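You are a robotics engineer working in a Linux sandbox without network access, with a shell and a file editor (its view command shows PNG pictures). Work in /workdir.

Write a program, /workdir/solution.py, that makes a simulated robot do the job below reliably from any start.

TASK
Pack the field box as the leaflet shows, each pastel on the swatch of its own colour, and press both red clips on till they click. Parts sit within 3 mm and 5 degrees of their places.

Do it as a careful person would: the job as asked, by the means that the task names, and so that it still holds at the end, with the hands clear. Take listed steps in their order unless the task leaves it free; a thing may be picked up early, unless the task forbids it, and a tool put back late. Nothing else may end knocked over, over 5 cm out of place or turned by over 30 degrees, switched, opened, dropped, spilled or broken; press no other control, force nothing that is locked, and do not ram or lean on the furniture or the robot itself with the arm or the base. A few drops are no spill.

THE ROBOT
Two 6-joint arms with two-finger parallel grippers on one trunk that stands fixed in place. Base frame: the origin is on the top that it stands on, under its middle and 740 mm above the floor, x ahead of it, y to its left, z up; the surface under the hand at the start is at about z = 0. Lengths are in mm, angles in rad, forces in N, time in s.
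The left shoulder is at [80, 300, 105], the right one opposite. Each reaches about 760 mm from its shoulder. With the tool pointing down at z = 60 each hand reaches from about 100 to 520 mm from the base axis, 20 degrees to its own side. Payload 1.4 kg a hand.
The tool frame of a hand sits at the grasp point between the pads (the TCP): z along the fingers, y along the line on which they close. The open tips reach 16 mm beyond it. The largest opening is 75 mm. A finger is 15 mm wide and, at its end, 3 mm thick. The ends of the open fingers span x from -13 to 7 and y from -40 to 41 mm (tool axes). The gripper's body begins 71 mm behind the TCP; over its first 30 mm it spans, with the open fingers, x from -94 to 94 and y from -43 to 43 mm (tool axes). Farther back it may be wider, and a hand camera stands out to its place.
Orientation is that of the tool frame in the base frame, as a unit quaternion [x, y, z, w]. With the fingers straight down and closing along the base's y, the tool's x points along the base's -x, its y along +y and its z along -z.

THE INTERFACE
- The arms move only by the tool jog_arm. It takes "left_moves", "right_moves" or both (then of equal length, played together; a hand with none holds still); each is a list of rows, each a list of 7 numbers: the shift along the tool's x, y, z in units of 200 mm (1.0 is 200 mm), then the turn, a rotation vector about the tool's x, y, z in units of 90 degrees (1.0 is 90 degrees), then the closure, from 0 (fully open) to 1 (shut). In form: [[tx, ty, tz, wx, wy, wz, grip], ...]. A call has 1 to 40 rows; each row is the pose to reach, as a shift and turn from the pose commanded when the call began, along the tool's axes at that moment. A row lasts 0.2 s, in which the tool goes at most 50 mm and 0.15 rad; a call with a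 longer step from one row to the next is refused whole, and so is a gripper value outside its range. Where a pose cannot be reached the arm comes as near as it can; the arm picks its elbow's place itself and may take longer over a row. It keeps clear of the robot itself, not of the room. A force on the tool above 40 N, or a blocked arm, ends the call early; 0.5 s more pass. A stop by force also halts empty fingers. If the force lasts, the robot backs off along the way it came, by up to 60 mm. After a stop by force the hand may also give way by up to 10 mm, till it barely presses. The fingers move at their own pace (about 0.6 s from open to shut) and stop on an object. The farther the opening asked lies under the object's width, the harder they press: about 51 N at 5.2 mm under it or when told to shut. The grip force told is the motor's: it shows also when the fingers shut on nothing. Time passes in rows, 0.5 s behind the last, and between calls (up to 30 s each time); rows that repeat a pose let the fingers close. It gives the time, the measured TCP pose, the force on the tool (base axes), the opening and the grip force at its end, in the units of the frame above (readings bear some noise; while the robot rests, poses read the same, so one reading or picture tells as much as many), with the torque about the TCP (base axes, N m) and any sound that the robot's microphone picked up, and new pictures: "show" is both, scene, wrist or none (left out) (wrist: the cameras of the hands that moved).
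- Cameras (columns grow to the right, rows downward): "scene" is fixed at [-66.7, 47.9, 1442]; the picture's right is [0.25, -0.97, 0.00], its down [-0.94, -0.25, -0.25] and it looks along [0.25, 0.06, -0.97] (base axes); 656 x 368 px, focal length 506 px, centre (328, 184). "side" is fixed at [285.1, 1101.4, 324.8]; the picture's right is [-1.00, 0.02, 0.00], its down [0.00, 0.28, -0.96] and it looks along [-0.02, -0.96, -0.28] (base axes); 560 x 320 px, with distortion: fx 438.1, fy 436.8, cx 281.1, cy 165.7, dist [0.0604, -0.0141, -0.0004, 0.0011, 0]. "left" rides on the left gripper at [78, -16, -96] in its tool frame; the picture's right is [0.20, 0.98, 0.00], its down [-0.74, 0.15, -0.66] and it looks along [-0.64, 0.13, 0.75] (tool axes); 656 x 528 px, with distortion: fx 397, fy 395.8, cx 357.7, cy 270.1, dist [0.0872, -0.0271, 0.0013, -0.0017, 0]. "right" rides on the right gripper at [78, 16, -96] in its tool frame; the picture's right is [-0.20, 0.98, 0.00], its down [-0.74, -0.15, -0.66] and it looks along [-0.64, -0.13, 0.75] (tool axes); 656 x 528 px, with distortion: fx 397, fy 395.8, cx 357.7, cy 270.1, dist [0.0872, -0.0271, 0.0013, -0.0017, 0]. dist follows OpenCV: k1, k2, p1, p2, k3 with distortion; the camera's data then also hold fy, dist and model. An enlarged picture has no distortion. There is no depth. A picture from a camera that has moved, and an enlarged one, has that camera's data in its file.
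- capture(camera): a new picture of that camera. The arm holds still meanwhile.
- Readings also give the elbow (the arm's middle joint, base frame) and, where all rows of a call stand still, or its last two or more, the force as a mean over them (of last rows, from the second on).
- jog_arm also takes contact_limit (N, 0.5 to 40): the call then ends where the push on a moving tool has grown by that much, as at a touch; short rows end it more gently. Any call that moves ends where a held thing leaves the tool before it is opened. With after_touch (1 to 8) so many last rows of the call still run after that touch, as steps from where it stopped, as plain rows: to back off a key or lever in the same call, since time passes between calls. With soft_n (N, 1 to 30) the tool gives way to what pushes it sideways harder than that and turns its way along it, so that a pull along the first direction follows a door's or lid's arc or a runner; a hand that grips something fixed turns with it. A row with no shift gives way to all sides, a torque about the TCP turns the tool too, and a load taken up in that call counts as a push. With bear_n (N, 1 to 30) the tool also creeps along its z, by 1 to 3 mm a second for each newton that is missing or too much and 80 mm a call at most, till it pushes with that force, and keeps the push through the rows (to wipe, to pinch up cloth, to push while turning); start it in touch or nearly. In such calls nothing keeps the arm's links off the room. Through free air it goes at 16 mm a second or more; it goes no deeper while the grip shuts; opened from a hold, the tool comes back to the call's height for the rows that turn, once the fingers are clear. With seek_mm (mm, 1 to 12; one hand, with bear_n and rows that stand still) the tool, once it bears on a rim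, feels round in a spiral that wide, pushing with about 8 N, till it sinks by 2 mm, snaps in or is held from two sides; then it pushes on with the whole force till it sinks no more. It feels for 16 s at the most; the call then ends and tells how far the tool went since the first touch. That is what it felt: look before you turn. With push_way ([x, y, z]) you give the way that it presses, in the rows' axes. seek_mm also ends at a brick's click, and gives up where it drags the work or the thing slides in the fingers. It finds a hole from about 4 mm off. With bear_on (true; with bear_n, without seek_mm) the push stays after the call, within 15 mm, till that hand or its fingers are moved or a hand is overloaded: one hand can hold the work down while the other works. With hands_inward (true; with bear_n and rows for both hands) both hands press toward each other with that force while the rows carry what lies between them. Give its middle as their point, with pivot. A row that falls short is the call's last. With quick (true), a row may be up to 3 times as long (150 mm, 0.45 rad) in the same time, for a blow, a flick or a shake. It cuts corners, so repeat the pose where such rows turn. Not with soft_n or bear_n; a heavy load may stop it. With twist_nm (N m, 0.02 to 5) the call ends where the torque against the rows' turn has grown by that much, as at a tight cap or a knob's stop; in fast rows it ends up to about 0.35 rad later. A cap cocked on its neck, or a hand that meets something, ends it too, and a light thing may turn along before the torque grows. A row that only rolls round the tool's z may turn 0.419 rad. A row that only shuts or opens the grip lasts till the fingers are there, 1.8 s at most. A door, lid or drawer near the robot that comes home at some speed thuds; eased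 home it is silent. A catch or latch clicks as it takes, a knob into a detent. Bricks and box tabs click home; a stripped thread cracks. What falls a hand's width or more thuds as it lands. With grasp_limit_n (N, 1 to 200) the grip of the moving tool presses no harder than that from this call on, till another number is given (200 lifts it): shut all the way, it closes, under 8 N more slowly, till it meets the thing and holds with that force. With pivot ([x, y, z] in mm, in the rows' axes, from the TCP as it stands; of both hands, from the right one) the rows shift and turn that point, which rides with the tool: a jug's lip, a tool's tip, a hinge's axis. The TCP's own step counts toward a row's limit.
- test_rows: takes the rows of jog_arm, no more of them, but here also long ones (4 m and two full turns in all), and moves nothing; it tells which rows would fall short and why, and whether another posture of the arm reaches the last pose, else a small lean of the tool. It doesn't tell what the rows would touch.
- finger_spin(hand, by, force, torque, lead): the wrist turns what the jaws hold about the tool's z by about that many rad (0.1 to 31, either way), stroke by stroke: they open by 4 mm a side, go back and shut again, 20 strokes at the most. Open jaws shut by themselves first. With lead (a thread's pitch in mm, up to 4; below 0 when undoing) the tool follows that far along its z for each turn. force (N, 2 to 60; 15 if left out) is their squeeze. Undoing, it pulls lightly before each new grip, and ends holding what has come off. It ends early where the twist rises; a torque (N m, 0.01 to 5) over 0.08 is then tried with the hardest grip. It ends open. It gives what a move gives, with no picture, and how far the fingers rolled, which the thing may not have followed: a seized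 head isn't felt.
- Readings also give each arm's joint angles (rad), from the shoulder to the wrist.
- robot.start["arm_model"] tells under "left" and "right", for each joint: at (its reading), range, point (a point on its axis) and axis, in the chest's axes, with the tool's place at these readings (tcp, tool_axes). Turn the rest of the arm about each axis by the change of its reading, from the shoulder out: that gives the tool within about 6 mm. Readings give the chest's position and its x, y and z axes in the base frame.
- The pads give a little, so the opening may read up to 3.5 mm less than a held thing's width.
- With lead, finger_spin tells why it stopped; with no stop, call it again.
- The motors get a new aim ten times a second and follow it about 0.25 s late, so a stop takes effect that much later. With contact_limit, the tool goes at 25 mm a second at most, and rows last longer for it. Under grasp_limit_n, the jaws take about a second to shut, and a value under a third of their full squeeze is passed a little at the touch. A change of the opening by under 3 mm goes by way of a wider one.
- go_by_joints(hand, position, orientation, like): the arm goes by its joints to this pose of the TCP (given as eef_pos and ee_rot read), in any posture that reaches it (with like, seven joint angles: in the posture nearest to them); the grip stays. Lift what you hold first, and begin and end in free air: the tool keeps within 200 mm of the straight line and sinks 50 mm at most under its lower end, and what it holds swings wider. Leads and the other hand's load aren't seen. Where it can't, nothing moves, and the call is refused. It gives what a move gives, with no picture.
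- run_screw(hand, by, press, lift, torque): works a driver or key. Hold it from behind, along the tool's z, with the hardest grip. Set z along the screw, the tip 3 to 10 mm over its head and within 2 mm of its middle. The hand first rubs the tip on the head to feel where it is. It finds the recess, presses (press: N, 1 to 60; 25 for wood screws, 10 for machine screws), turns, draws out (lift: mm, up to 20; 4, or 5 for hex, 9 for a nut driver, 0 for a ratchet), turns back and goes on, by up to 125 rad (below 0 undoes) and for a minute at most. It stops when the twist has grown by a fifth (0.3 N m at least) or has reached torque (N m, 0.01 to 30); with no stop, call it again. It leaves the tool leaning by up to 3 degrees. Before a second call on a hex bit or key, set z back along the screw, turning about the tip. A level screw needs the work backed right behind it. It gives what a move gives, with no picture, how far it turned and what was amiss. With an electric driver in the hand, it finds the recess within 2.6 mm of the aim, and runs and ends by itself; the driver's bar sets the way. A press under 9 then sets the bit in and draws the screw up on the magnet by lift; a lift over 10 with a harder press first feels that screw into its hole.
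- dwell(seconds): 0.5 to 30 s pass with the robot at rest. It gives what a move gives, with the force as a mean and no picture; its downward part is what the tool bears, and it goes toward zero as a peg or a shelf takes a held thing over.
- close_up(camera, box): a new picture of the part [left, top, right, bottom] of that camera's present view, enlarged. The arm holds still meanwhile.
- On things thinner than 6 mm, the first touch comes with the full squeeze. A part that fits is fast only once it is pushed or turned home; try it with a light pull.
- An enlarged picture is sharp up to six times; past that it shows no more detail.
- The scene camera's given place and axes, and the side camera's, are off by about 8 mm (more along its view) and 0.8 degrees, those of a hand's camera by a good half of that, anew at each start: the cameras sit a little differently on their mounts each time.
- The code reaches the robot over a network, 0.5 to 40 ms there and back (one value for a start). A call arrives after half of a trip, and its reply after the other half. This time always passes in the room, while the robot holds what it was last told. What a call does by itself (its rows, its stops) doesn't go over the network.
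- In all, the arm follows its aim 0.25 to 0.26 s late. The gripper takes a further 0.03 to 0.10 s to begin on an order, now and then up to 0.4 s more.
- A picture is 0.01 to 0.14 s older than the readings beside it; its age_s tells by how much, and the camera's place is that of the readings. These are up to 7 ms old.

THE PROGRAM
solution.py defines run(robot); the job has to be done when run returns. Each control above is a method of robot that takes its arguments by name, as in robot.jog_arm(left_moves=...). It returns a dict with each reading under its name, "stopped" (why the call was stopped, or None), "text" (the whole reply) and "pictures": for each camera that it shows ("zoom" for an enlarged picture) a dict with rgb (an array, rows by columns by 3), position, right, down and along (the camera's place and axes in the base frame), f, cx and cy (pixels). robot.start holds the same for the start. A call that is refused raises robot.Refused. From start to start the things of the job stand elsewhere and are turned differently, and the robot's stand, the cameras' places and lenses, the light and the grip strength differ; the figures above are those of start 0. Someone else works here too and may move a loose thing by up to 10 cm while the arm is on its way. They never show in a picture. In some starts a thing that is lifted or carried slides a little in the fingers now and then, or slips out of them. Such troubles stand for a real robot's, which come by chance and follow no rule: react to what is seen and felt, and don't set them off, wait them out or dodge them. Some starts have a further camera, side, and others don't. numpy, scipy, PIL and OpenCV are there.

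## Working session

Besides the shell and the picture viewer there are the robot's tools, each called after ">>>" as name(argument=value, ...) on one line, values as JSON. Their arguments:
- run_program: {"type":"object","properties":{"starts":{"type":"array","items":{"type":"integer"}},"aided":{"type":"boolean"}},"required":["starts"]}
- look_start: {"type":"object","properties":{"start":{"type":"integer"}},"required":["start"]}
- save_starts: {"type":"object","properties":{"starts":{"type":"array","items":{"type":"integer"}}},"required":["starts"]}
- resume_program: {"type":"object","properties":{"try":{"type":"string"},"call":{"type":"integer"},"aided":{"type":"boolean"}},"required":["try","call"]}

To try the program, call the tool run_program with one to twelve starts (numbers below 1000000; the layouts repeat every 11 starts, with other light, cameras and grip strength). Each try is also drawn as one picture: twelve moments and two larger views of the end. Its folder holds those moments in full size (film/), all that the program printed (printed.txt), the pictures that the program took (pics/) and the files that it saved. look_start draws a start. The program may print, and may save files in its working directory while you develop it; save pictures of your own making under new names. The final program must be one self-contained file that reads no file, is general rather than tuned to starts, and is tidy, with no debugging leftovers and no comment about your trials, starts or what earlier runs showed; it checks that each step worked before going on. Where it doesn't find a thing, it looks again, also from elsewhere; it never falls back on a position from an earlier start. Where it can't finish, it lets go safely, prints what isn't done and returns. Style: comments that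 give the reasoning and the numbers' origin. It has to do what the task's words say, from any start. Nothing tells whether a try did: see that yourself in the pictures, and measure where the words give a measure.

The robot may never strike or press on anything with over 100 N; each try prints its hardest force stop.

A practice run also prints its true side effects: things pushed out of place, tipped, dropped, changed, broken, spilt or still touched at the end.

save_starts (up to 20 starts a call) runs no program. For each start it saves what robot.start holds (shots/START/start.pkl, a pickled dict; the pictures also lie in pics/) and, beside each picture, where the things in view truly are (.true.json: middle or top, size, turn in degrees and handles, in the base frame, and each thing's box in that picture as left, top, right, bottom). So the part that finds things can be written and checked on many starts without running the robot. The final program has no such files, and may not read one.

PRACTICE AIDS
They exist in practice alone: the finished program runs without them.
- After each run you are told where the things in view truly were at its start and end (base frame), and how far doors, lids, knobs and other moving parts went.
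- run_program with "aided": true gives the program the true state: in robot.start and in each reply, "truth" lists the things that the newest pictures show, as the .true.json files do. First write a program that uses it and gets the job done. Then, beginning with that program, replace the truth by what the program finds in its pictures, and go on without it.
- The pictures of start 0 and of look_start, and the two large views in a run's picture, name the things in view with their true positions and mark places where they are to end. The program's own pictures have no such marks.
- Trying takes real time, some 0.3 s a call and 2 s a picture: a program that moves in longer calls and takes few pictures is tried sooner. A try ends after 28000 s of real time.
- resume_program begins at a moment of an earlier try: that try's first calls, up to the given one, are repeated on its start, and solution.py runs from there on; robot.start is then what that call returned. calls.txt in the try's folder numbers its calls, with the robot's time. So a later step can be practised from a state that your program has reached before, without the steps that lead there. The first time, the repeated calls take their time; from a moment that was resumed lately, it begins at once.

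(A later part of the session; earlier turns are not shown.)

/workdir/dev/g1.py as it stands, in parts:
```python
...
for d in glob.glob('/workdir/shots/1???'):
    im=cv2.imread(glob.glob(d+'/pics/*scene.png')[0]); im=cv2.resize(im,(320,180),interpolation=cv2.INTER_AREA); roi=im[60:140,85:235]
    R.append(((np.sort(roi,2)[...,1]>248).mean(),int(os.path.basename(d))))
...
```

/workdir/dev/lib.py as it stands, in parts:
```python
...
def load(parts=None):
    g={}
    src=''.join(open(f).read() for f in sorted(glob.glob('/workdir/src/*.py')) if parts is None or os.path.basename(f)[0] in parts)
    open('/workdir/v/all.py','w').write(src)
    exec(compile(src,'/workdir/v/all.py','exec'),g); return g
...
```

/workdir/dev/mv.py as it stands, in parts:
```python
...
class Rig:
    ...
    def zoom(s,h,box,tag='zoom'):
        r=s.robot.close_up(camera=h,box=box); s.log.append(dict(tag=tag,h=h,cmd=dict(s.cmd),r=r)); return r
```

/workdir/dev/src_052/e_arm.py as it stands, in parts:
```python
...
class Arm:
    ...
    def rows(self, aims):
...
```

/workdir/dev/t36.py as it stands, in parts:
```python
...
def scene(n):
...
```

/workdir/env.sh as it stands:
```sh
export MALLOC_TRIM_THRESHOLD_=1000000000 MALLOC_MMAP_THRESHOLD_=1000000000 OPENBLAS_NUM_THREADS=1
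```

>>> run_program(starts=[151,152,153,154,155,157,158,159,160,161,200,163])

```text
start 151: the program ran to its end; ended at 1154 s after 440 calls; force stops 0; side effects: none; picture: runs/052_start151/film.png
truly, at the start (base frame, mm): field box middle [297.0, 200.0, 28.0], turned -90.0 degrees; chunky pastel middle [413.0, -194.0, 17.0], turned 87.0 degrees; chunky pastel middle [595.0, -106.0, 9.0], turned -109.0 degrees; chunky pastel middle [219.0, -25.0, 17.0], turned -166.0 degrees; chunky pastel middle [471.0, -92.0, 17.0], turned 148.0 degrees; chunky pastel middle [166.0, -121.0, 9.0], turned 15.0 degrees; chunky pastel middle [366.0, -3.0, 17.0], turned -58.0 degrees; chunky pastel middle [459.0, -6.0, 17.0], turned -7.0 degrees; chunky pastel middle [35.0, -149.0, 9.0], turned 170.0 degrees; chunky pastel middle [464.0, -148.0, 17.0], turned -22.0 degrees; chunky pastel middle [302.0, -93.0, 17.0], turned -5.0 degrees; chunky pastel middle [140.0, 216.0, 9.0], turned -38.0 degrees; chunky pastel middle [74.0, 75.0, 9.0], turned 168.0 degrees; foam-lined cover middle [228.0, 585.0, 22.0], turned 159.0 degrees; foam-lined cover middle [355.0, 450.0, 22.0], turned 0.0 degrees; foam-lined cover middle [463.0, 450.0, 22.0], turned 0.0 degrees
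truly, at the end (base frame, mm): field box middle [297.0, 200.0, 28.0], turned -90.0 degrees; chunky pastel middle [347.0, 291.0, 29.0], turned 90.0 degrees; chunky pastel middle [314.0, 291.0, 29.0], turned -90.0 degrees; chunky pastel middle [247.0, 292.0, 29.0], turned 89.0 degrees; chunky pastel middle [347.0, 200.0, 29.0], turned -90.0 degrees; chunky pastel middle [281.0, 200.0, 29.0], turned -90.0 degrees; chunky pastel middle [346.0, 107.0, 29.0], turned 90.0 degrees; chunky pastel middle [314.0, 108.0, 29.0], turned -90.0 degrees; chunky pastel middle [281.0, 107.0, 29.0], turned -90.0 degrees; chunky pastel middle [247.0, 108.0, 29.0], turned 90.0 degrees; foam-lined cover middle [296.0, 291.0, 51.0], turned -90.0 degrees; foam-lined cover middle [298.0, 108.0, 51.0], turned -90.0 degrees; foam-lined cover middle [298.0, 200.0, 51.0], turned 90.0 degrees; divider middle [297.0, 246.0, 32.0], turned 90.0 degrees; divider middle [297.0, 154.0, 32.0], turned 90.0 degrees; spring clip middle [297.0, 154.0, 49.0], turned -90.0 degrees
All is packed, and both clips have clicked.

start 152: the program ran to its end; ended at 1062 s after 423 calls; force stops 0; side effects: none; picture: runs/052_start152/film.png
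truly, at the start (base frame, mm): field box middle [297.0, 200.0, 28.0], turned -90.0 degrees; chunky pastel middle [393.0, -10.0, 17.0], turned 156.0 degrees; chunky pastel middle [485.0, 157.0, 17.0], turned -164.0 degrees; chunky pastel middle [145.0, 190.0, 9.0], turned -58.0 degrees; chunky pastel middle [126.0, -85.0, 9.0], turned 172.0 degrees; chunky pastel middle [521.0, -156.0, 14.0], turned 166.0 degrees; chunky pastel middle [450.0, -38.0, 17.0], turned 92.0 degrees; chunky pastel middle [307.0, -35.0, 17.0], turned 9.0 degrees; chunky pastel middle [563.0, -89.0, 9.0], turned -37.0 degrees; chunky pastel middle [105.0, 73.0, 9.0], turned 75.0 degrees; chunky pastel middle [450.0, -198.0, 17.0], turned -113.0 degrees; chunky pastel middle [479.0, 59.0, 17.0], turned -58.0 degrees; chunky pastel middle [166.0, -28.0, 9.0], turned 144.0 degrees; foam-lined cover middle [189.0, 494.0, 21.0], turned -56.0 degrees; foam-lined cover middle [355.0, 450.0, 22.0], turned 0.0 degrees; foam-lined cover middle [463.0, 450.0, 22.0], turned 0.0 degrees
truly, at the end (base frame, mm): field box middle [297.0, 200.0, 28.0], turned -90.0 degrees; chunky pastel middle [347.0, 291.0, 29.0], turned 89.0 degrees; chunky pastel middle [314.0, 293.0, 29.0], turned -91.0 degrees; chunky pastel middle [281.0, 293.0, 29.0], turned -90.0 degrees; chunky pastel middle [248.0, 291.0, 29.0], turned -90.0 degrees; chunky pastel middle [346.0, 199.0, 29.0], turned -91.0 degrees; chunky pastel middle [280.0, 200.0, 29.0], turned 89.0 degrees; chunky pastel middle [248.0, 200.0, 29.0], turned -91.0 degrees; chunky pastel middle [346.0, 108.0, 29.0], turned 89.0 degrees; chunky pastel middle [314.0, 108.0, 29.0], turned 90.0 degrees; chunky pastel middle [280.0, 107.0, 29.0], turned -90.0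 degrees; chunky pastel middle [247.0, 107.0, 29.0], turned 89.0 degrees; foam-lined cover middle [296.0, 200.0, 51.0], turned 90.0 degrees; foam-lined cover middle [297.0, 293.0, 51.0], turned 90.0 degrees; foam-lined cover middle [297.0, 108.0, 51.0], turned -90.0 degrees; divider middle [297.0, 246.0, 32.0], turned 90.0 degrees
All is packed, and both clips have clicked.

start 153: the program ran to its end; ended at 1107 s after 422 calls; force stops 0; side effects: none; picture: runs/052_start153/film.png
truly, at the start (base frame, mm): field box middle [297.0, 200.0, 28.0], turned -90.0 degrees; chunky pastel middle [494.0, 220.0, 17.0], turned -172.0 degrees; chunky pastel middle [454.0, -55.0, 17.0], turned -43.0 degrees; chunky pastel middle [485.0, 151.0, 17.0], turned -133.0 degrees; chunky pastel middle [477.0, 57.0, 17.0], turned -131.0 degrees; chunky pastel middle [227.0, -7.0, 17.0], turned 85.0 degrees; chunky pastel middle [381.0, -88.0, 17.0], turned 41.0 degrees; chunky pastel middle [467.0, -168.0, 17.0], turned -170.0 degrees; chunky pastel middle [108.0, 2.0, 9.0], turned 85.0 degrees; chunky pastel middle [136.0, 102.0, 9.0], turned 64.0 degrees; chunky pastel middle [346.0, -29.0, 17.0], turned 13.0 degrees; chunky pastel middle [138.0, -64.0, 9.0], turned 23.0 degrees; chunky pastel middle [177.0, -126.0, 13.0], turned -139.0 degrees; foam-lined cover middle [172.0, 488.0, 20.0], turned 90.0 degrees; foam-lined cover middle [355.0, 450.0, 22.0], turned 0.0 degrees; foam-lined cover middle [463.0, 450.0, 22.0], turned 0.0 degrees
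truly, at the end (base frame, mm): field box middle [296.0, 200.0, 28.0], turned -90.0 degrees; chunky pastel middle [346.0, 292.0, 29.0], turned -91.0 degrees; chunky pastel middle [313.0, 291.0, 29.0], turned -91.0 degrees; chunky pastel middle [280.0, 291.0, 29.0], turned -90.0 degrees; chunky pastel middle [247.0, 292.0, 29.0], turned -90.0 degrees; chunky pastel middle [345.0, 199.0, 29.0], turned 90.0 degrees; chunky pastel middle [313.0, 199.0, 29.0], turned 89.0 degrees; chunky pastel middle [248.0, 199.0, 29.0], turned 90.0 degrees; chunky pastel middle [347.0, 107.0, 29.0], turned 90.0 degrees; chunky pastel middle [314.0, 108.0, 29.0], turned -91.0 degrees; chunky pastel middle [280.0, 107.0, 29.0], turned 90.0 degrees; chunky pastel middle [248.0, 109.0, 29.0], turned 90.0 degrees; foam-lined cover middle [297.0, 200.0, 51.0], turned 90.0 degrees; foam-lined cover middle [296.0, 293.0, 51.0], turned 90.0 degrees; foam-lined cover middle [297.0, 108.0, 51.0], turned -90.0 degrees; divider middle [296.0, 246.0, 32.0], turned -90.0 degrees
All is packed, and both clips have clicked.

start 154: the program ran to its end; ended at 1190 s after 469 calls; force stops 0; side effects: none; picture: runs/052_start154/film.png
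truly, at the start (base frame, mm): field box middle [297.0, 200.0, 28.0], turned -90.0 degrees; chunky pastel middle [101.0, 142.0, 9.0], turned -115.0 degrees; chunky pastel middle [529.0, -118.0, 13.0], turned -141.0 degrees; chunky pastel middle [68.0, -122.0, 9.0], turned -10.0 degrees; chunky pastel middle [438.0, -190.0, 17.0], turned 169.0 degrees; chunky pastel middle [343.0, 14.0, 17.0], turned 66.0 degrees; chunky pastel middle [348.0, -70.0, 17.0], turned 179.0 degrees; chunky pastel middle [462.0, -120.0, 17.0], turned -45.0 degrees; chunky pastel middle [260.0, -95.0, 17.0], turned 122.0 degrees; chunky pastel middle [454.0, -13.0, 17.0], turned -41.0 degrees; chunky pastel middle [133.0, 61.0, 9.0], turned 129.0 degrees; chunky pastel middle [491.0, 101.0, 17.0], turned -64.0 degrees; chunky pastel middle [153.0, -61.0, 9.0], turned -86.0 degrees; foam-lined cover middle [183.0, 495.0, 21.0], turned -44.0 degrees; foam-lined cover middle [355.0, 450.0, 22.0], turned 0.0 degrees; foam-lined cover middle [463.0, 450.0, 22.0], turned 0.0 degrees
truly, at the end (base frame, mm): field box middle [297.0, 200.0, 28.0], turned -90.0 degrees; chunky pastel middle [313.0, 292.0, 29.0], turned -91.0 degrees; chunky pastel middle [280.0, 291.0, 29.0], turned -90.0 degrees; chunky pastel middle [247.0, 291.0, 29.0], turned -90.0 degrees; chunky pastel middle [347.0, 200.0, 29.0], turned -90.0 degrees; chunky pastel middle [314.0, 199.0, 29.0], turned 90.0 degrees; chunky pastel middle [280.0, 199.0, 29.0], turned -90.0 degrees; chunky pastel middle [248.0, 199.0, 29.0], turned 90.0 degrees; chunky pastel middle [347.0, 107.0, 29.0], turned -90.0 degrees; chunky pastel middle [313.0, 107.0, 29.0], turned 89.0 degrees; chunky pastel middle [280.0, 107.0, 29.0], turned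 -90.0 degrees; chunky pastel middle [247.0, 107.0, 29.0], turned -90.0 degrees; foam-lined cover middle [298.0, 201.0, 51.0], turned 90.0 degrees; foam-lined cover middle [298.0, 292.0, 51.0], turned 90.0 degrees; foam-lined cover middle [296.0, 107.0, 51.0], turned -91.0 degrees; divider middle [296.0, 246.0, 32.0], turned -90.0 degrees
Setback: the right arm was stopped: stopped in row 12 (right hand): the held thing left the tool; the commanded pose is now the measured one
Setback: the left arm was stopped: stopped in row 7 (left hand): the held thing left the tool; the commanded pose is now the measured one
All is packed, and both clips have clicked.

start 155: the program ran to its end; ended at 1146 s after 445 calls; force stops 0; side effects: none; picture: runs/052_start155/film.png
truly, at the start (base frame, mm): field box middle [297.0, 200.0, 28.0], turned -90.0 degrees; chunky pastel middle [116.0, 53.0, 9.0], turned 161.0 degrees; chunky pastel middle [655.0, -69.0, 9.0], turned -120.0 degrees; chunky pastel middle [313.0, -8.0, 17.0], turned -93.0 degrees; chunky pastel middle [494.0, 24.0, 17.0], turned 133.0 degrees; chunky pastel middle [475.0, 120.0, 17.0], turned 69.0 degrees; chunky pastel middle [369.0, 22.0, 17.0], turned -6.0 degrees; chunky pastel middle [168.0, -40.0, 9.0], turned -97.0 degrees; chunky pastel middle [177.0, 167.0, 9.0], turned 105.0 degrees; chunky pastel middle [266.0, -1.0, 17.0], turned 64.0 degrees; chunky pastel middle [239.0, -77.0, 17.0], turned -81.0 degrees; chunky pastel middle [576.0, -61.0, 9.0], turned -17.0 degrees; chunky pastel middle [194.0, -145.0, 16.0], turned -146.0 degrees; foam-lined cover middle [177.0, 455.0, 20.0], turned -131.0 degrees; foam-lined cover middle [355.0, 450.0, 22.0], turned 0.0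 degrees; foam-lined cover middle [463.0, 450.0, 22.0], turned 0.0 degrees
truly, at the end (base frame, mm): field box middle [297.0, 200.0, 28.0], turned -90.0 degrees; chunky pastel middle [347.0, 291.0, 29.0], turned 89.0 degrees; chunky pastel middle [313.0, 291.0, 29.0], turned -91.0 degrees; chunky pastel middle [281.0, 291.0, 29.0], turned -91.0 degrees; chunky pastel middle [248.0, 293.0, 29.0], turned -90.0 degrees; chunky pastel middle [347.0, 200.0, 29.0], turned -90.0 degrees; chunky pastel middle [313.0, 199.0, 29.0], turned -91.0 degrees; chunky pastel middle [281.0, 199.0, 29.0], turned 90.0 degrees; chunky pastel middle [248.0, 201.0, 29.0], turned -91.0 degrees; chunky pastel middle [348.0, 109.0, 29.0], turned 90.0 degrees; chunky pastel middle [313.0, 107.0, 29.0], turned -91.0 degrees; chunky pastel middle [280.0, 107.0, 29.0], turned 90.0 degrees; chunky pastel middle [247.0, 108.0, 29.0], turned 89.0 degrees; foam-lined cover middle [297.0, 108.0, 51.0], turned 90.0 degrees; foam-lined cover middle [296.0, 199.0, 51.0], turned 90.0 degrees; foam-lined cover middle [297.0, 291.0, 51.0], turned 90.0 degrees
Setback: the left arm was stopped: out of reach
Setback: the left arm was stopped: out of reach
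All is packed, and both clips have clicked.

start 157: the program ran to its end; ended at 1049 s after 404 calls; force stops 0; side effects: none; picture: runs/052_start157/film.png
truly, at the start (base frame, mm): field box middle [297.0, 200.0, 28.0], turned -90.0 degrees; chunky pastel middle [350.0, -90.0, 17.0], turned 35.0 degrees; chunky pastel middle [177.0, 10.0, 8.0], turned 88.0 degrees; chunky pastel middle [93.0, 147.0, 9.0], turned -78.0 degrees; chunky pastel middle [435.0, -156.0, 17.0], turned -3.0 degrees; chunky pastel middle [348.0, 19.0, 17.0], turned 150.0 degrees; chunky pastel middle [442.0, -100.0, 17.0], turned -100.0 degrees; chunky pastel middle [481.0, 84.0, 17.0], turned -148.0 degrees; chunky pastel middle [319.0, -142.0, 17.0], turned 1.0 degrees; chunky pastel middle [510.0, -28.0, 17.0], turned -96.0 degrees; chunky pastel middle [148.0, 163.0, 9.0], turned 77.0 degrees; chunky pastel middle [451.0, -8.0, 17.0], turned 94.0 degrees; chunky pastel middle [183.0, -86.0, 14.0], turned -154.0 degrees; foam-lined cover middle [176.0, 476.0, 20.0], turned 13.0 degrees; foam-lined cover middle [355.0, 450.0, 22.0], turned 0.0 degrees; foam-lined cover middle [463.0, 450.0, 22.0], turned 0.0 degrees
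truly, at the end (base frame, mm): field box middle [297.0, 200.0, 28.0], turned -90.0 degrees; chunky pastel middle [346.0, 291.0, 29.0], turned 90.0 degrees; chunky pastel middle [314.0, 291.0, 28.0], turned 89.0 degrees; chunky pastel middle [247.0, 292.0, 29.0], turned 89.0 degrees; chunky pastel middle [314.0, 200.0, 29.0], turned -91.0 degrees; chunky pastel middle [281.0, 200.0, 29.0], turned 90.0 degrees; chunky pastel middle [247.0, 200.0, 29.0], turned 89.0 degrees; chunky pastel middle [347.0, 108.0, 29.0], turned 91.0 degrees; chunky pastel middle [314.0, 107.0, 29.0], turned 91.0 degrees; chunky pastel middle [280.0, 107.0, 29.0], turned 91.0 degrees; foam-lined cover middle [296.0, 201.0, 51.0], turned 90.0 degrees; foam-lined cover middle [296.0, 292.0, 51.0], turned 90.0 degrees; foam-lined cover middle [296.0, 107.0, 51.0], turned -90.0 degrees; divider middle [297.0, 154.0, 32.0], turned 90.0 degrees; divider middle [297.0, 246.0, 32.0], turned 90.0 degrees; spring clip middle [297.0, 246.0, 49.0], turned -90.0 degrees
All is packed, and both clips have clicked.

start 158: the program ran to its end; ended at 1086 s after 409 calls; force stops 0; side effects: none; picture: runs/052_start158/film.png
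truly, at the start (base frame, mm): field box middle [297.0, 200.0, 28.0], turned -90.0 degrees; chunky pastel middle [240.0, -107.0, 17.0], turned -164.0 degrees; chunky pastel middle [409.0, 252.0, 17.0], turned -92.0 degrees; chunky pastel middle [114.0, 131.0, 9.0], turned -18.0 degrees; chunky pastel middle [150.0, -80.0, 9.0], turned -65.0 degrees; chunky pastel middle [332.0, -85.0, 17.0], turned -157.0 degrees; chunky pastel middle [603.0, -93.0, 9.0], turned 68.0 degrees; chunky pastel middle [457.0, -1.0, 17.0], turned -25.0 degrees; chunky pastel middle [69.0, -139.0, 9.0], turned -128.0 degrees; chunky pastel middle [248.0, 24.0, 17.0], turned -159.0 degrees; chunky pastel middle [87.0, 51.0, 9.0], turned 150.0 degrees; chunky pastel middle [491.0, 257.0, 17.0], turned 154.0 degrees; chunky pastel middle [450.0, -220.0, 13.0], turned -135.0 degrees; foam-lined cover middle [247.0, 450.0, 22.0], turned 0.0 degrees; foam-lined cover middle [355.0, 450.0, 22.0], turned 0.0 degrees; foam-lined cover middle [463.0, 450.0, 22.0], turned 0.0 degrees
truly, at the end (base frame, mm): field box middle [297.0, 200.0, 28.0], turned -90.0 degrees; chunky pastel middle [347.0, 292.0, 29.0], turned -90.0 degrees; chunky pastel middle [247.0, 291.0, 29.0], turned -90.0 degrees; chunky pastel middle [346.0, 200.0, 29.0], turned -90.0 degrees; chunky pastel middle [313.0, 199.0, 29.0], turned 89.0 degrees; chunky pastel middle [280.0, 199.0, 29.0], turned -90.0 degrees; chunky pastel middle [247.0, 199.0, 29.0], turned -90.0 degrees; chunky pastel middle [347.0, 108.0, 29.0], turned -90.0 degrees; chunky pastel middle [313.0, 108.0, 29.0], turned 90.0 degrees; chunky pastel middle [281.0, 107.0, 29.0], turned 89.0 degrees; chunky pastel middle [249.0, 109.0, 29.0], turned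 -90.0 degrees; foam-lined cover middle [296.0, 108.0, 51.0], turned -90.0 degrees; foam-lined cover middle [296.0, 291.0, 51.0], turned 90.0 degrees; foam-lined cover middle [297.0, 200.0, 51.0], turned -90.0 degrees; divider middle [297.0, 246.0, 32.0], turned 90.0 degrees; divider middle [297.0, 154.0, 32.0], turned 90.0 degrees
Setback: the green pastel is not where it was
All is packed, and both clips have clicked.

start 159: the program ran to its end; ended at 1068 s after 418 calls; force stops 0; side effects: none; picture: runs/052_start159/film.png
truly, at the start (base frame, mm): field box middle [297.0, 200.0, 28.0], turned -90.0 degrees; chunky pastel middle [43.0, 119.0, 9.0], turned 89.0 degrees; chunky pastel middle [457.0, -8.0, 17.0], turned -90.0 degrees; chunky pastel middle [342.0, -90.0, 17.0], turned -48.0 degrees; chunky pastel middle [90.0, -114.0, 9.0], turned 127.0 degrees; chunky pastel middle [605.0, -55.0, 9.0], turned 9.0 degrees; chunky pastel middle [280.0, -31.0, 17.0], turned -51.0 degrees; chunky pastel middle [201.0, -13.0, 17.0], turned -24.0 degrees; chunky pastel middle [445.0, -178.0, 17.0], turned 52.0 degrees; chunky pastel middle [529.0, -101.0, 13.0], turned 176.0 degrees; chunky pastel middle [488.0, 72.0, 17.0], turned 76.0 degrees; chunky pastel middle [468.0, 148.0, 17.0], turned 96.0 degrees; chunky pastel middle [110.0, 154.0, 9.0], turned 129.0 degrees; foam-lined cover middle [162.0, 469.0, 20.0], turned -61.0 degrees; foam-lined cover middle [355.0, 450.0, 22.0], turned 0.0 degrees; foam-lined cover middle [463.0, 450.0, 22.0], turned 0.0 degrees
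truly, at the end (base frame, mm): field box middle [297.0, 200.0, 28.0], turned -90.0 degrees; chunky pastel middle [346.0, 293.0, 29.0], turned 90.0 degrees; chunky pastel middle [314.0, 291.0, 29.0], turned -91.0 degrees; chunky pastel middle [280.0, 291.0, 29.0], turned -90.0 degrees; chunky pastel middle [247.0, 291.0, 29.0], turned 90.0 degrees; chunky pastel middle [247.0, 201.0, 29.0], turned -91.0 degrees; chunky pastel middle [347.0, 108.0, 29.0], turned 89.0 degrees; chunky pastel middle [313.0, 109.0, 29.0], turned -88.0 degrees; chunky pastel middle [280.0, 108.0, 29.0], turned -90.0 degrees; foam-lined cover middle [297.0, 292.0, 51.0], turned 90.0 degrees; foam-lined cover middle [297.0, 200.0, 51.0], turned 90.0 degrees; foam-lined cover middle [297.0, 108.0, 51.0], turned -90.0 degrees; divider middle [296.0, 246.0, 32.0], turned 90.0 degrees; divider middle [297.0, 154.0, 32.0], turned 90.0 degrees; spring clip middle [297.0, 154.0, 49.0], turned 90.0 degrees; spring clip middle [297.0, 246.0, 49.0], turned -90.0 degrees
Setback: the divider 2 has caught on the box
All is packed, and both clips have clicked.

start 160: the program ran to its end; ended at 1103 s after 412 calls; force stops 0; side effects: none; picture: runs/052_start160/film.png
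truly, at the start (base frame, mm): field box middle [297.0, 200.0, 28.0], turned -90.0 degrees; chunky pastel middle [383.0, 10.0, 17.0], turned -139.0 degrees; chunky pastel middle [494.0, -4.0, 17.0], turned -84.0 degrees; chunky pastel middle [620.0, -113.0, 9.0], turned -81.0 degrees; chunky pastel middle [452.0, -198.0, 17.0], turned -108.0 degrees; chunky pastel middle [281.0, -14.0, 17.0], turned -109.0 degrees; chunky pastel middle [375.0, -100.0, 17.0], turned 78.0 degrees; chunky pastel middle [281.0, -114.0, 17.0], turned 54.0 degrees; chunky pastel middle [157.0, 106.0, 9.0], turned -122.0 degrees; chunky pastel middle [478.0, 77.0, 17.0], turned -133.0 degrees; chunky pastel middle [126.0, 2.0, 9.0], turned 27.0 degrees; chunky pastel middle [110.0, -128.0, 9.0], turned -143.0 degrees; chunky pastel middle [221.0, -9.0, 17.0], turned 26.0 degrees; foam-lined cover middle [190.0, 473.0, 21.0], turned -78.0 degrees; foam-lined cover middle [355.0, 450.0, 22.0], turned 0.0 degrees; foam-lined cover middle [463.0, 450.0, 22.0], turned 0.0 degrees
truly, at the end (base frame, mm): field box middle [297.0, 200.0, 28.0], turned -90.0 degrees; chunky pastel middle [347.0, 291.0, 29.0], turned 90.0 degrees; chunky pastel middle [314.0, 292.0, 29.0], turned 89.0 degrees; chunky pastel middle [281.0, 292.0, 29.0], turned -91.0 degrees; chunky pastel middle [248.0, 291.0, 29.0], turned -91.0 degrees; chunky pastel middle [347.0, 199.0, 29.0], turned -91.0 degrees; chunky pastel middle [282.0, 200.0, 29.0], turned 90.0 degrees; chunky pastel middle [247.0, 199.0, 29.0], turned -91.0 degrees; chunky pastel middle [347.0, 108.0, 29.0], turned -90.0 degrees; chunky pastel middle [314.0, 107.0, 29.0], turned -89.0 degrees; chunky pastel middle [280.0, 107.0, 29.0], turned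 -90.0 degrees; chunky pastel middle [247.0, 107.0, 29.0], turned 89.0 degrees; foam-lined cover middle [298.0, 292.0, 51.0], turned 90.0 degrees; foam-lined cover middle [296.0, 201.0, 51.0], turned 90.0 degrees; foam-lined cover middle [297.0, 109.0, 51.0], turned -90.0 degrees; divider middle [297.0, 246.0, 32.0], turned -90.0 degrees
Setback: the teal pastel is not where it was
All is packed, and both clips have clicked.

start 161: the program ran to its end; ended at 964 s after 376 calls; force stops 0; side effects: none; picture: runs/052_start161/film.png
truly, at the start (base frame, mm): field box middle [297.0, 200.0, 28.0], turned -90.0 degrees; chunky pastel middle [291.0, -2.0, 17.0], turned -23.0 degrees; chunky pastel middle [477.0, 9.0, 17.0], turned -90.0 degrees; chunky pastel middle [495.0, 98.0, 17.0], turned 145.0 degrees; chunky pastel middle [110.0, 73.0, 9.0], turned -106.0 degrees; chunky pastel middle [572.0, -89.0, 9.0], turned 114.0 degrees; chunky pastel middle [401.0, -53.0, 17.0], turned 67.0 degrees; chunky pastel middle [318.0, -74.0, 17.0], turned -35.0 degrees; chunky pastel middle [484.0, 159.0, 17.0], turned -156.0 degrees; chunky pastel middle [244.0, -135.0, 17.0], turned -46.0 degrees; chunky pastel middle [95.0, -6.0, 9.0], turned -22.0 degrees; chunky pastel middle [488.0, -161.0, 17.0], turned -92.0 degrees; chunky pastel middle [118.0, 168.0, 9.0], turned -63.0 degrees; foam-lined cover middle [168.0, 454.0, 19.0], turned 14.0 degrees; foam-lined cover middle [355.0, 450.0, 22.0], turned 0.0 degrees; foam-lined cover middle [463.0, 450.0, 22.0], turned 0.0 degrees
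truly, at the end (base frame, mm): field box middle [297.0, 200.0, 28.0], turned -90.0 degrees; chunky pastel middle [347.0, 291.0, 29.0], turned -91.0 degrees; chunky pastel middle [314.0, 291.0, 29.0], turned -90.0 degrees; chunky pastel middle [280.0, 291.0, 29.0], turned 89.0 degrees; chunky pastel middle [248.0, 291.0, 29.0], turned -91.0 degrees; chunky pastel middle [347.0, 199.0, 29.0], turned 89.0 degrees; chunky pastel middle [313.0, 199.0, 29.0], turned 90.0 degrees; chunky pastel middle [280.0, 199.0, 29.0], turned -90.0 degrees; chunky pastel middle [248.0, 200.0, 29.0], turned 90.0 degrees; chunky pastel middle [346.0, 107.0, 29.0], turned -90.0 degrees; chunky pastel middle [313.0, 107.0, 29.0], turned 90.0 degrees; chunky pastel middle [281.0, 109.0, 29.0], turned 88.0 degrees; chunky pastel middle [247.0, 109.0, 29.0], turned -90.0 degrees; foam-lined cover middle [297.0, 199.0, 51.0], turned 90.0 degrees; foam-lined cover middle [297.0, 292.0, 51.0], turned 90.0 degrees; foam-lined cover middle [298.0, 108.0, 51.0], turned -90.0 degrees
All is packed, and both clips have clicked.

start 200: the program ran to its end; ended at 1346 s after 502 calls; force stops 0; side effects: none; picture: runs/052_start200/film.png
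truly, at the start (base frame, mm): field box middle [239.0, 104.0, 33.0], turned 176.0 degrees; chunky pastel middle [400.0, 111.0, 17.0], turned -94.0 degrees; chunky pastel middle [457.0, -8.0, 17.0], turned -90.0 degrees; chunky pastel middle [553.0, -50.0, 9.0], turned -180.0 degrees; chunky pastel middle [179.0, -132.0, 9.0], turned 79.0 degrees; chunky pastel middle [491.0, 199.0, 17.0], turned -57.0 degrees; chunky pastel middle [330.0, -9.0, 17.0], turned 80.0 degrees; chunky pastel middle [500.0, 36.0, 17.0], turned 105.0 degrees; chunky pastel middle [488.0, -176.0, 17.0], turned 143.0 degrees; chunky pastel middle [256.0, -13.0, 17.0], turned 48.0 degrees; chunky pastel middle [377.0, -72.0, 17.0], turned -169.0 degrees; chunky pastel middle [288.0, -95.0, 17.0], turned -67.0 degrees; chunky pastel middle [473.0, -102.0, 17.0], turned -150.0 degrees; foam-lined cover middle [332.0, 281.0, 22.0], turned 90.0 degrees; foam-lined cover middle [355.0, 450.0, 22.0], turned 0.0 degrees; foam-lined cover middle [463.0, 450.0, 22.0], turned 0.0 degrees
truly, at the end (base frame, mm): field box middle [235.0, 96.0, 27.0], turned 172.0 degrees; chunky pastel middle [318.0, 33.0, 28.0], turned -9.0 degrees; chunky pastel middle [324.0, 67.0, 28.0], turned 172.0 degrees; chunky pastel middle [329.0, 100.0, 28.0], turned -8.0 degrees; chunky pastel middle [334.0, 132.0, 28.0], turned 171.0 degrees; chunky pastel middle [228.0, 47.0, 27.0], turned -8.0 degrees; chunky pastel middle [232.0, 79.0, 27.0], turned 172.0 degrees; chunky pastel middle [238.0, 113.0, 27.0], turned -9.0 degrees; chunky pastel middle [242.0, 146.0, 27.0], turned -8.0 degrees; chunky pastel middle [136.0, 61.0, 26.0], turned 171.0 degrees; chunky pastel middle [142.0, 94.0, 26.0], turned 172.0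 degrees; chunky pastel middle [147.0, 125.0, 26.0], turned -9.0 degrees; chunky pastel middle [152.0, 159.0, 26.0], turned 172.0 degrees; foam-lined cover middle [325.0, 83.0, 51.0], turned -8.0 degrees; foam-lined cover middle [235.0, 96.0, 50.0], turned -9.0 degrees; foam-lined cover middle [144.0, 109.0, 48.0], turned -8.0 degrees
Setback: the brown pastel is not where it was
All is packed, and both clips have clicked.

start 163: the program ran to its end; ended at 1007 s after 393 calls; force stops 0; side effects: none; picture: runs/052_start163/film.png
truly, at the start (base frame, mm): field box middle [297.0, 200.0, 28.0], turned -90.0 degrees; chunky pastel middle [393.0, -10.0, 17.0], turned 156.0 degrees; chunky pastel middle [485.0, 157.0, 17.0], turned -164.0 degrees; chunky pastel middle [145.0, 190.0, 9.0], turned -58.0 degrees; chunky pastel middle [126.0, -85.0, 9.0], turned 172.0 degrees; chunky pastel middle [521.0, -156.0, 14.0], turned 166.0 degrees; chunky pastel middle [450.0, -38.0, 17.0], turned 92.0 degrees; chunky pastel middle [307.0, -35.0, 17.0], turned 9.0 degrees; chunky pastel middle [563.0, -89.0, 9.0], turned -37.0 degrees; chunky pastel middle [105.0, 73.0, 9.0], turned 75.0 degrees; chunky pastel middle [450.0, -198.0, 17.0], turned -113.0 degrees; chunky pastel middle [479.0, 59.0, 17.0], turned -58.0 degrees; chunky pastel middle [166.0, -28.0, 9.0], turned 144.0 degrees; foam-lined cover middle [189.0, 494.0, 21.0], turned -56.0 degrees; foam-lined cover middle [355.0, 450.0, 22.0], turned 0.0 degrees; foam-lined cover middle [463.0, 450.0, 22.0], turned 0.0 degrees
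truly, at the end (base frame, mm): field box middle [297.0, 200.0, 28.0], turned -90.0 degrees; chunky pastel middle [346.0, 293.0, 29.0], turned -91.0 degrees; chunky pastel middle [313.0, 292.0, 29.0], turned -91.0 degrees; chunky pastel middle [280.0, 291.0, 29.0], turned -91.0 degrees; chunky pastel middle [247.0, 292.0, 29.0], turned 89.0 degrees; chunky pastel middle [347.0, 199.0, 29.0], turned 89.0 degrees; chunky pastel middle [281.0, 200.0, 29.0], turned 89.0 degrees; chunky pastel middle [247.0, 200.0, 29.0], turned -91.0 degrees; chunky pastel middle [347.0, 107.0, 29.0], turned 90.0 degrees; chunky pastel middle [314.0, 108.0, 29.0], turned -91.0 degrees; chunky pastel middle [280.0, 107.0, 29.0], turned -90.0 degrees; chunky pastel middle [247.0, 107.0, 29.0], turned 90.0 degrees; foam-lined cover middle [296.0, 200.0, 51.0], turned 90.0 degrees; foam-lined cover middle [297.0, 291.0, 51.0], turned 90.0 degrees; foam-lined cover middle [298.0, 108.0, 51.0], turned -90.0 degrees; divider middle [297.0, 246.0, 32.0], turned -90.0 degrees
All is packed, and both clips have clicked.
```

```bash
cd /workdir; . ./env.sh; cp solution.py dev/final_052.py; ls runs/052_start151 runs/052_start151/film; head -5 runs/052_start151/calls.txt | cut -c1-200; ls runs/052_start151/pics | grep -E "zoom.png|scene.png" | tr '\n' ' '; cat $(ls runs/052_start151/pics/*zoom.json | tail -1)
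```

```text
runs/052_start151:
calls.txt
film
film.png
pics
printed.txt
solution.py

runs/052_start151/film:
00_0s.png
01_45s.png
02_95s.png
03_129s.png
04_187s.png
05_297s.png
06_418s.png
07_643s.png
08_755s.png
09_883s.png
10_1036s.png
11_1154s.png
1 0.8 s go_by_joints
2 1.6 s go_by_joints
3 7.3 s jog_arm
4 8.4 s jog_arm
5 11.8 s jog_arm
000_scene.png 007_scene.png 008_scene.png 009_zoom.png 010_zoom.png 011_zoom.png 012_zoom.png 013_zoom.png 014_zoom.png 042_scene.png 043_zoom.png 044_zoom.png 047_scene.png 048_zoom.png 049_zoom.png 050_zoom.png 051_zoom.png 052_zoom.png 053_zoom.png 377_scene.png 378_zoom.png 379_zoom.png 380_zoom.png 381_zoom.png 382_zoom.png 383_zoom.png 434_scene.png 435_zoom.png 436_zoom.png 437_zoom.png 438_zoom.png 439_zoom.png 440_zoom.png {"position": [-3.3, 454.9, 1122.9], "right": [-0.9265, -0.3763, 0.0], "down": [-0.3601, 0.8865, -0.2905], "along": [0.1093, -0.2691, -0.9569], "f": 878.2, "cx": 264.9, "cy": -115.7, "age_s": 0.066}
```

```bash
cd /workdir; . ./env.sh; cat > dev/chk.py <<'E'
import glob,json,cv2,numpy as np,sys,os
R=sys.argv[1]; rows=[]; ends=[]
for d in sorted(glob.glob(f'runs/{R}_*')):
    s=int(d.split('start')[1]); c,yaw=((235,96),172) if s%11==2 else ((297,200),-90)
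    sc=sorted(int(os.path.basename(f)[:3]) for f in glob.glob(d+'/pics/*scene.png')); zs=sorted(glob.glob(d+'/pics/*zoom.png')); t=[]
    a=np.radians(yaw); u,v=np.meshgrid(np.linspace(-175,175,300),np.linspace(115,-115,197))
    P=np.stack([c[0]+u*np.cos(a)-v*np.sin(a),c[1]+u*np.sin(a)+v*np.cos(a),u*0+38],-1)
    for lo,hi in((sc[-2],sc[-1]),(sc[-1],9999)):
        img=np.zeros((197,300,3),np.uint8)
        for z in zs:
            if lo<int(os.path.basename(z)[:3])<hi:
                j=json.load(open(z[:-3]+'json')); q=(P-j['position'])@np.array([j['right'],j['down'],j['along']]).T
                x=(j['f']*q[...,0]/q[...,2]+j['cx']).astype('f4'); y=(j['f']*q[...,1]/q[...,2]+j['cy']).astype('f4'); I=cv2.imread(z)
                m=(x>0)&(y>0)&(x<I.shape[1]-1)&(y<I.shape[0]-1); img[m]=cv2.remap(I,x,y,1)[m]
        img=(255*(img/255)**.7).astype('u1'); cv2.putText(img,str(s),(3,14),0,.5,(255,255,255),2); t.append(img)
    e=cv2.imread(sorted(glob.glob(d+'/film/*'))[-1]); e=cv2.resize(e,(351,197),interpolation=cv2.INTER_AREA)
    rows.append(np.hstack([t[0],e]))
cv2.imwrite('v/chk.png',np.vstack([np.hstack(rows[i:i+3]) for i in range(0,12,3)]))
E
python3 dev/chk.py 052
```

```text
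(no output)
```

View /workdir/v/chk.png

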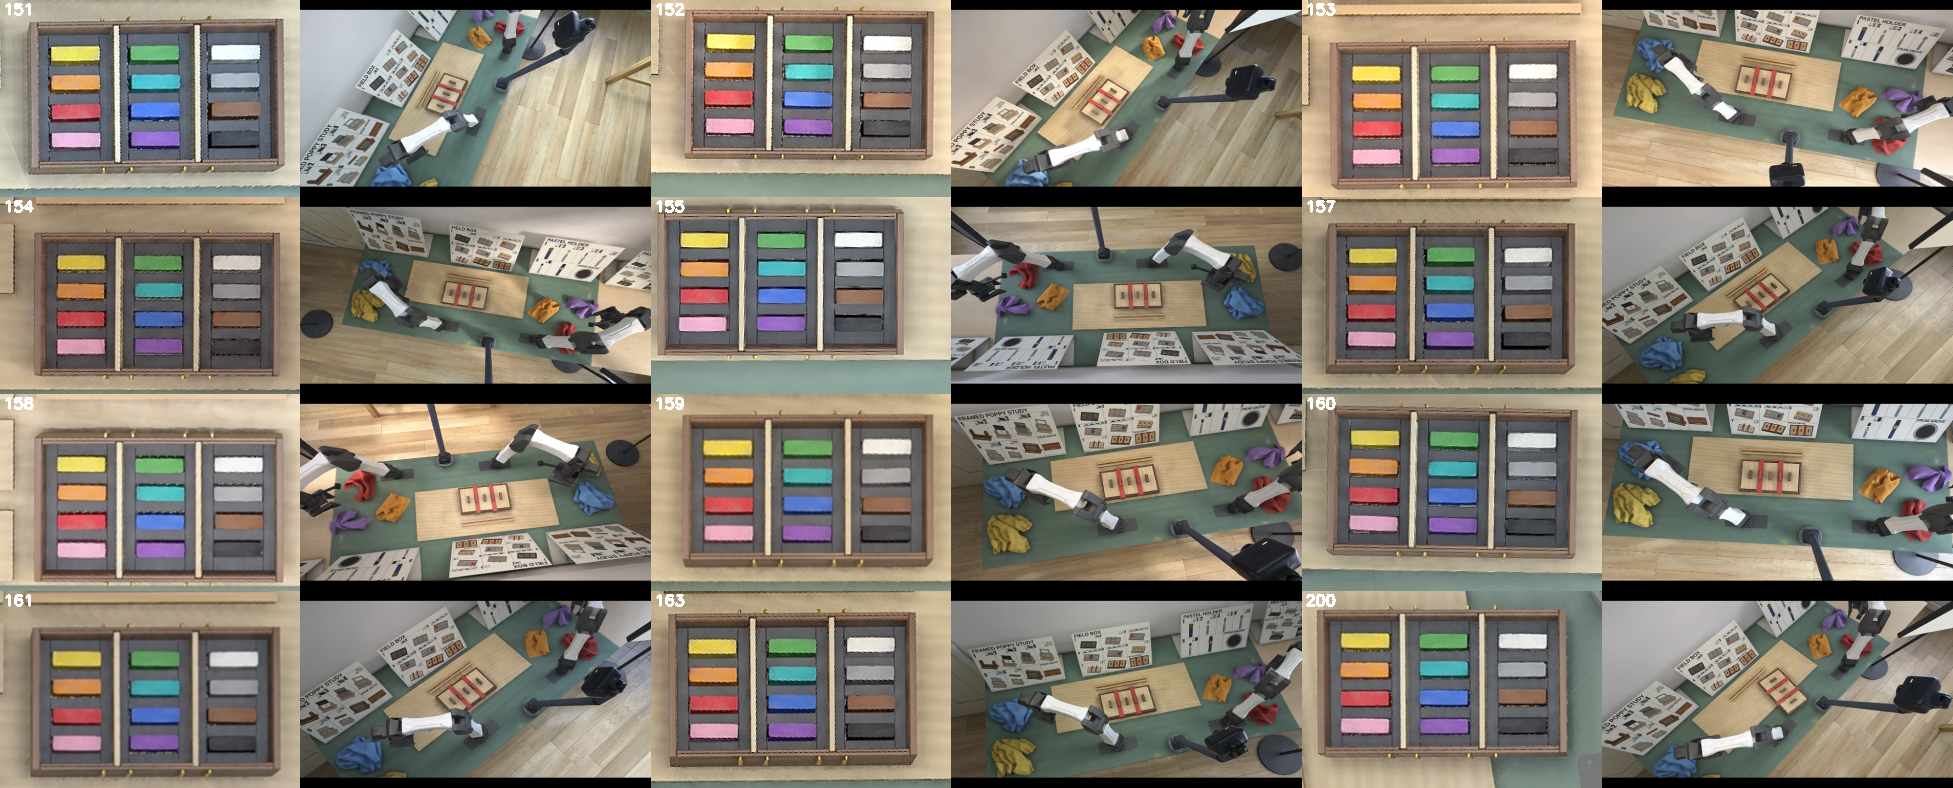

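View /workdir/runs/052_start159/film.png

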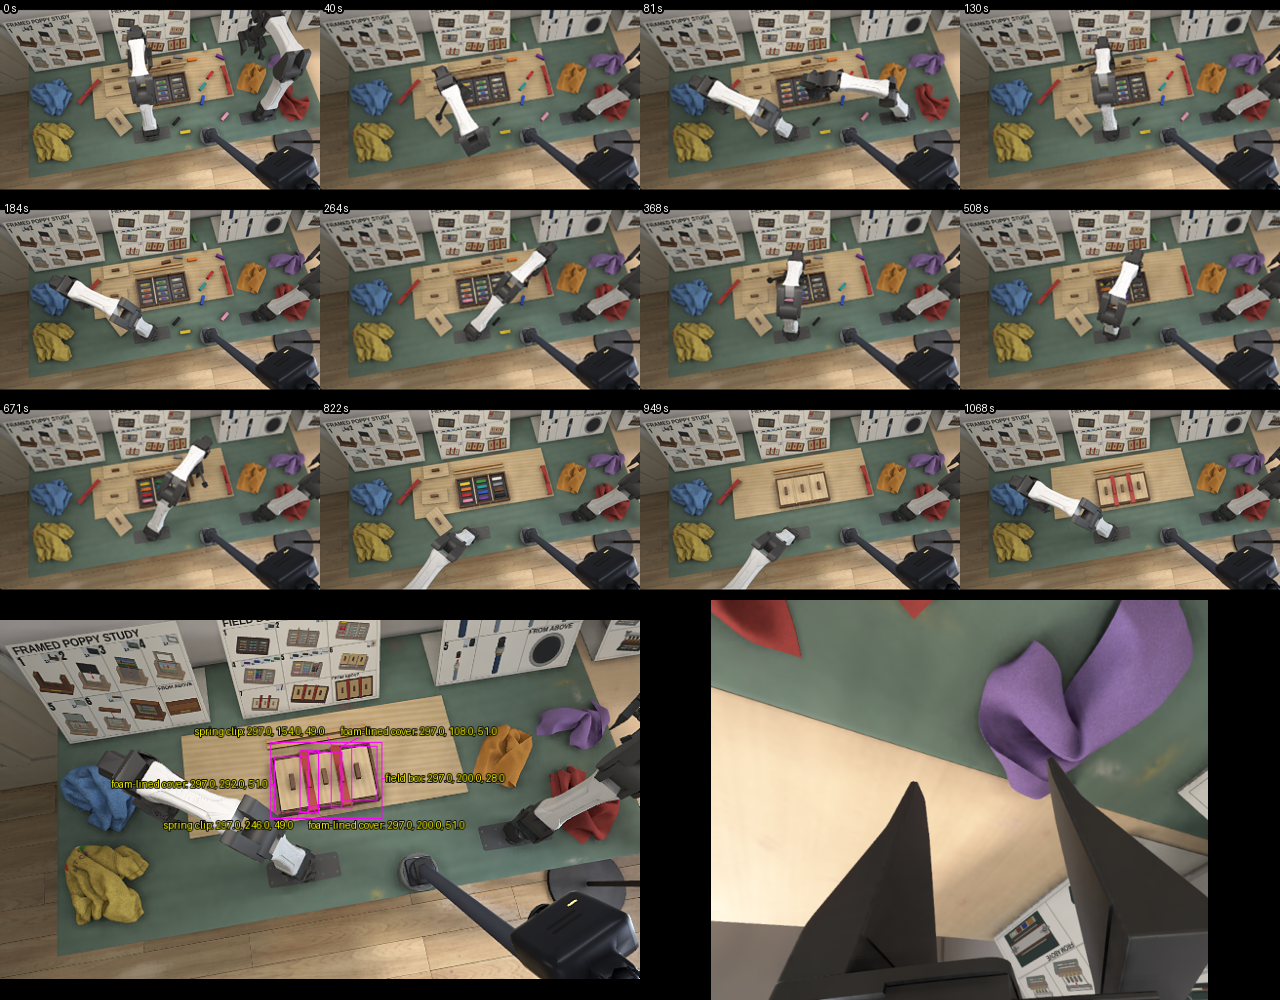

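```bash
cd /workdir; cmp solution.py runs/052_start163/solution.py && echo same; grep -n "print(" solution.py; grep -n -E "^(import|from) " solution.py
```

```text
same
787:def footprint(blocks, margin, step=6.0):
794:    points = footprint(blocks, 16)
1375:        part, area, hands = arm.part, footprint(arm.part.blocks, 7), putting(arm)
2084:                print('Setback:', trouble)
2122:            print('Not packed:', ', '.join(left))
2124:            print('All is packed, but a clip has not clicked.')
2126:            print('All is packed, and both clips have clicked.')
8:import heapq
9:import itertools
11:import cv2
12:import numpy as np
13:from scipy.optimize import least_squares, linear_sum_assignment
14:from scipy.spatial import ConvexHull
15:from scipy.spatial.transform import Rotation
```

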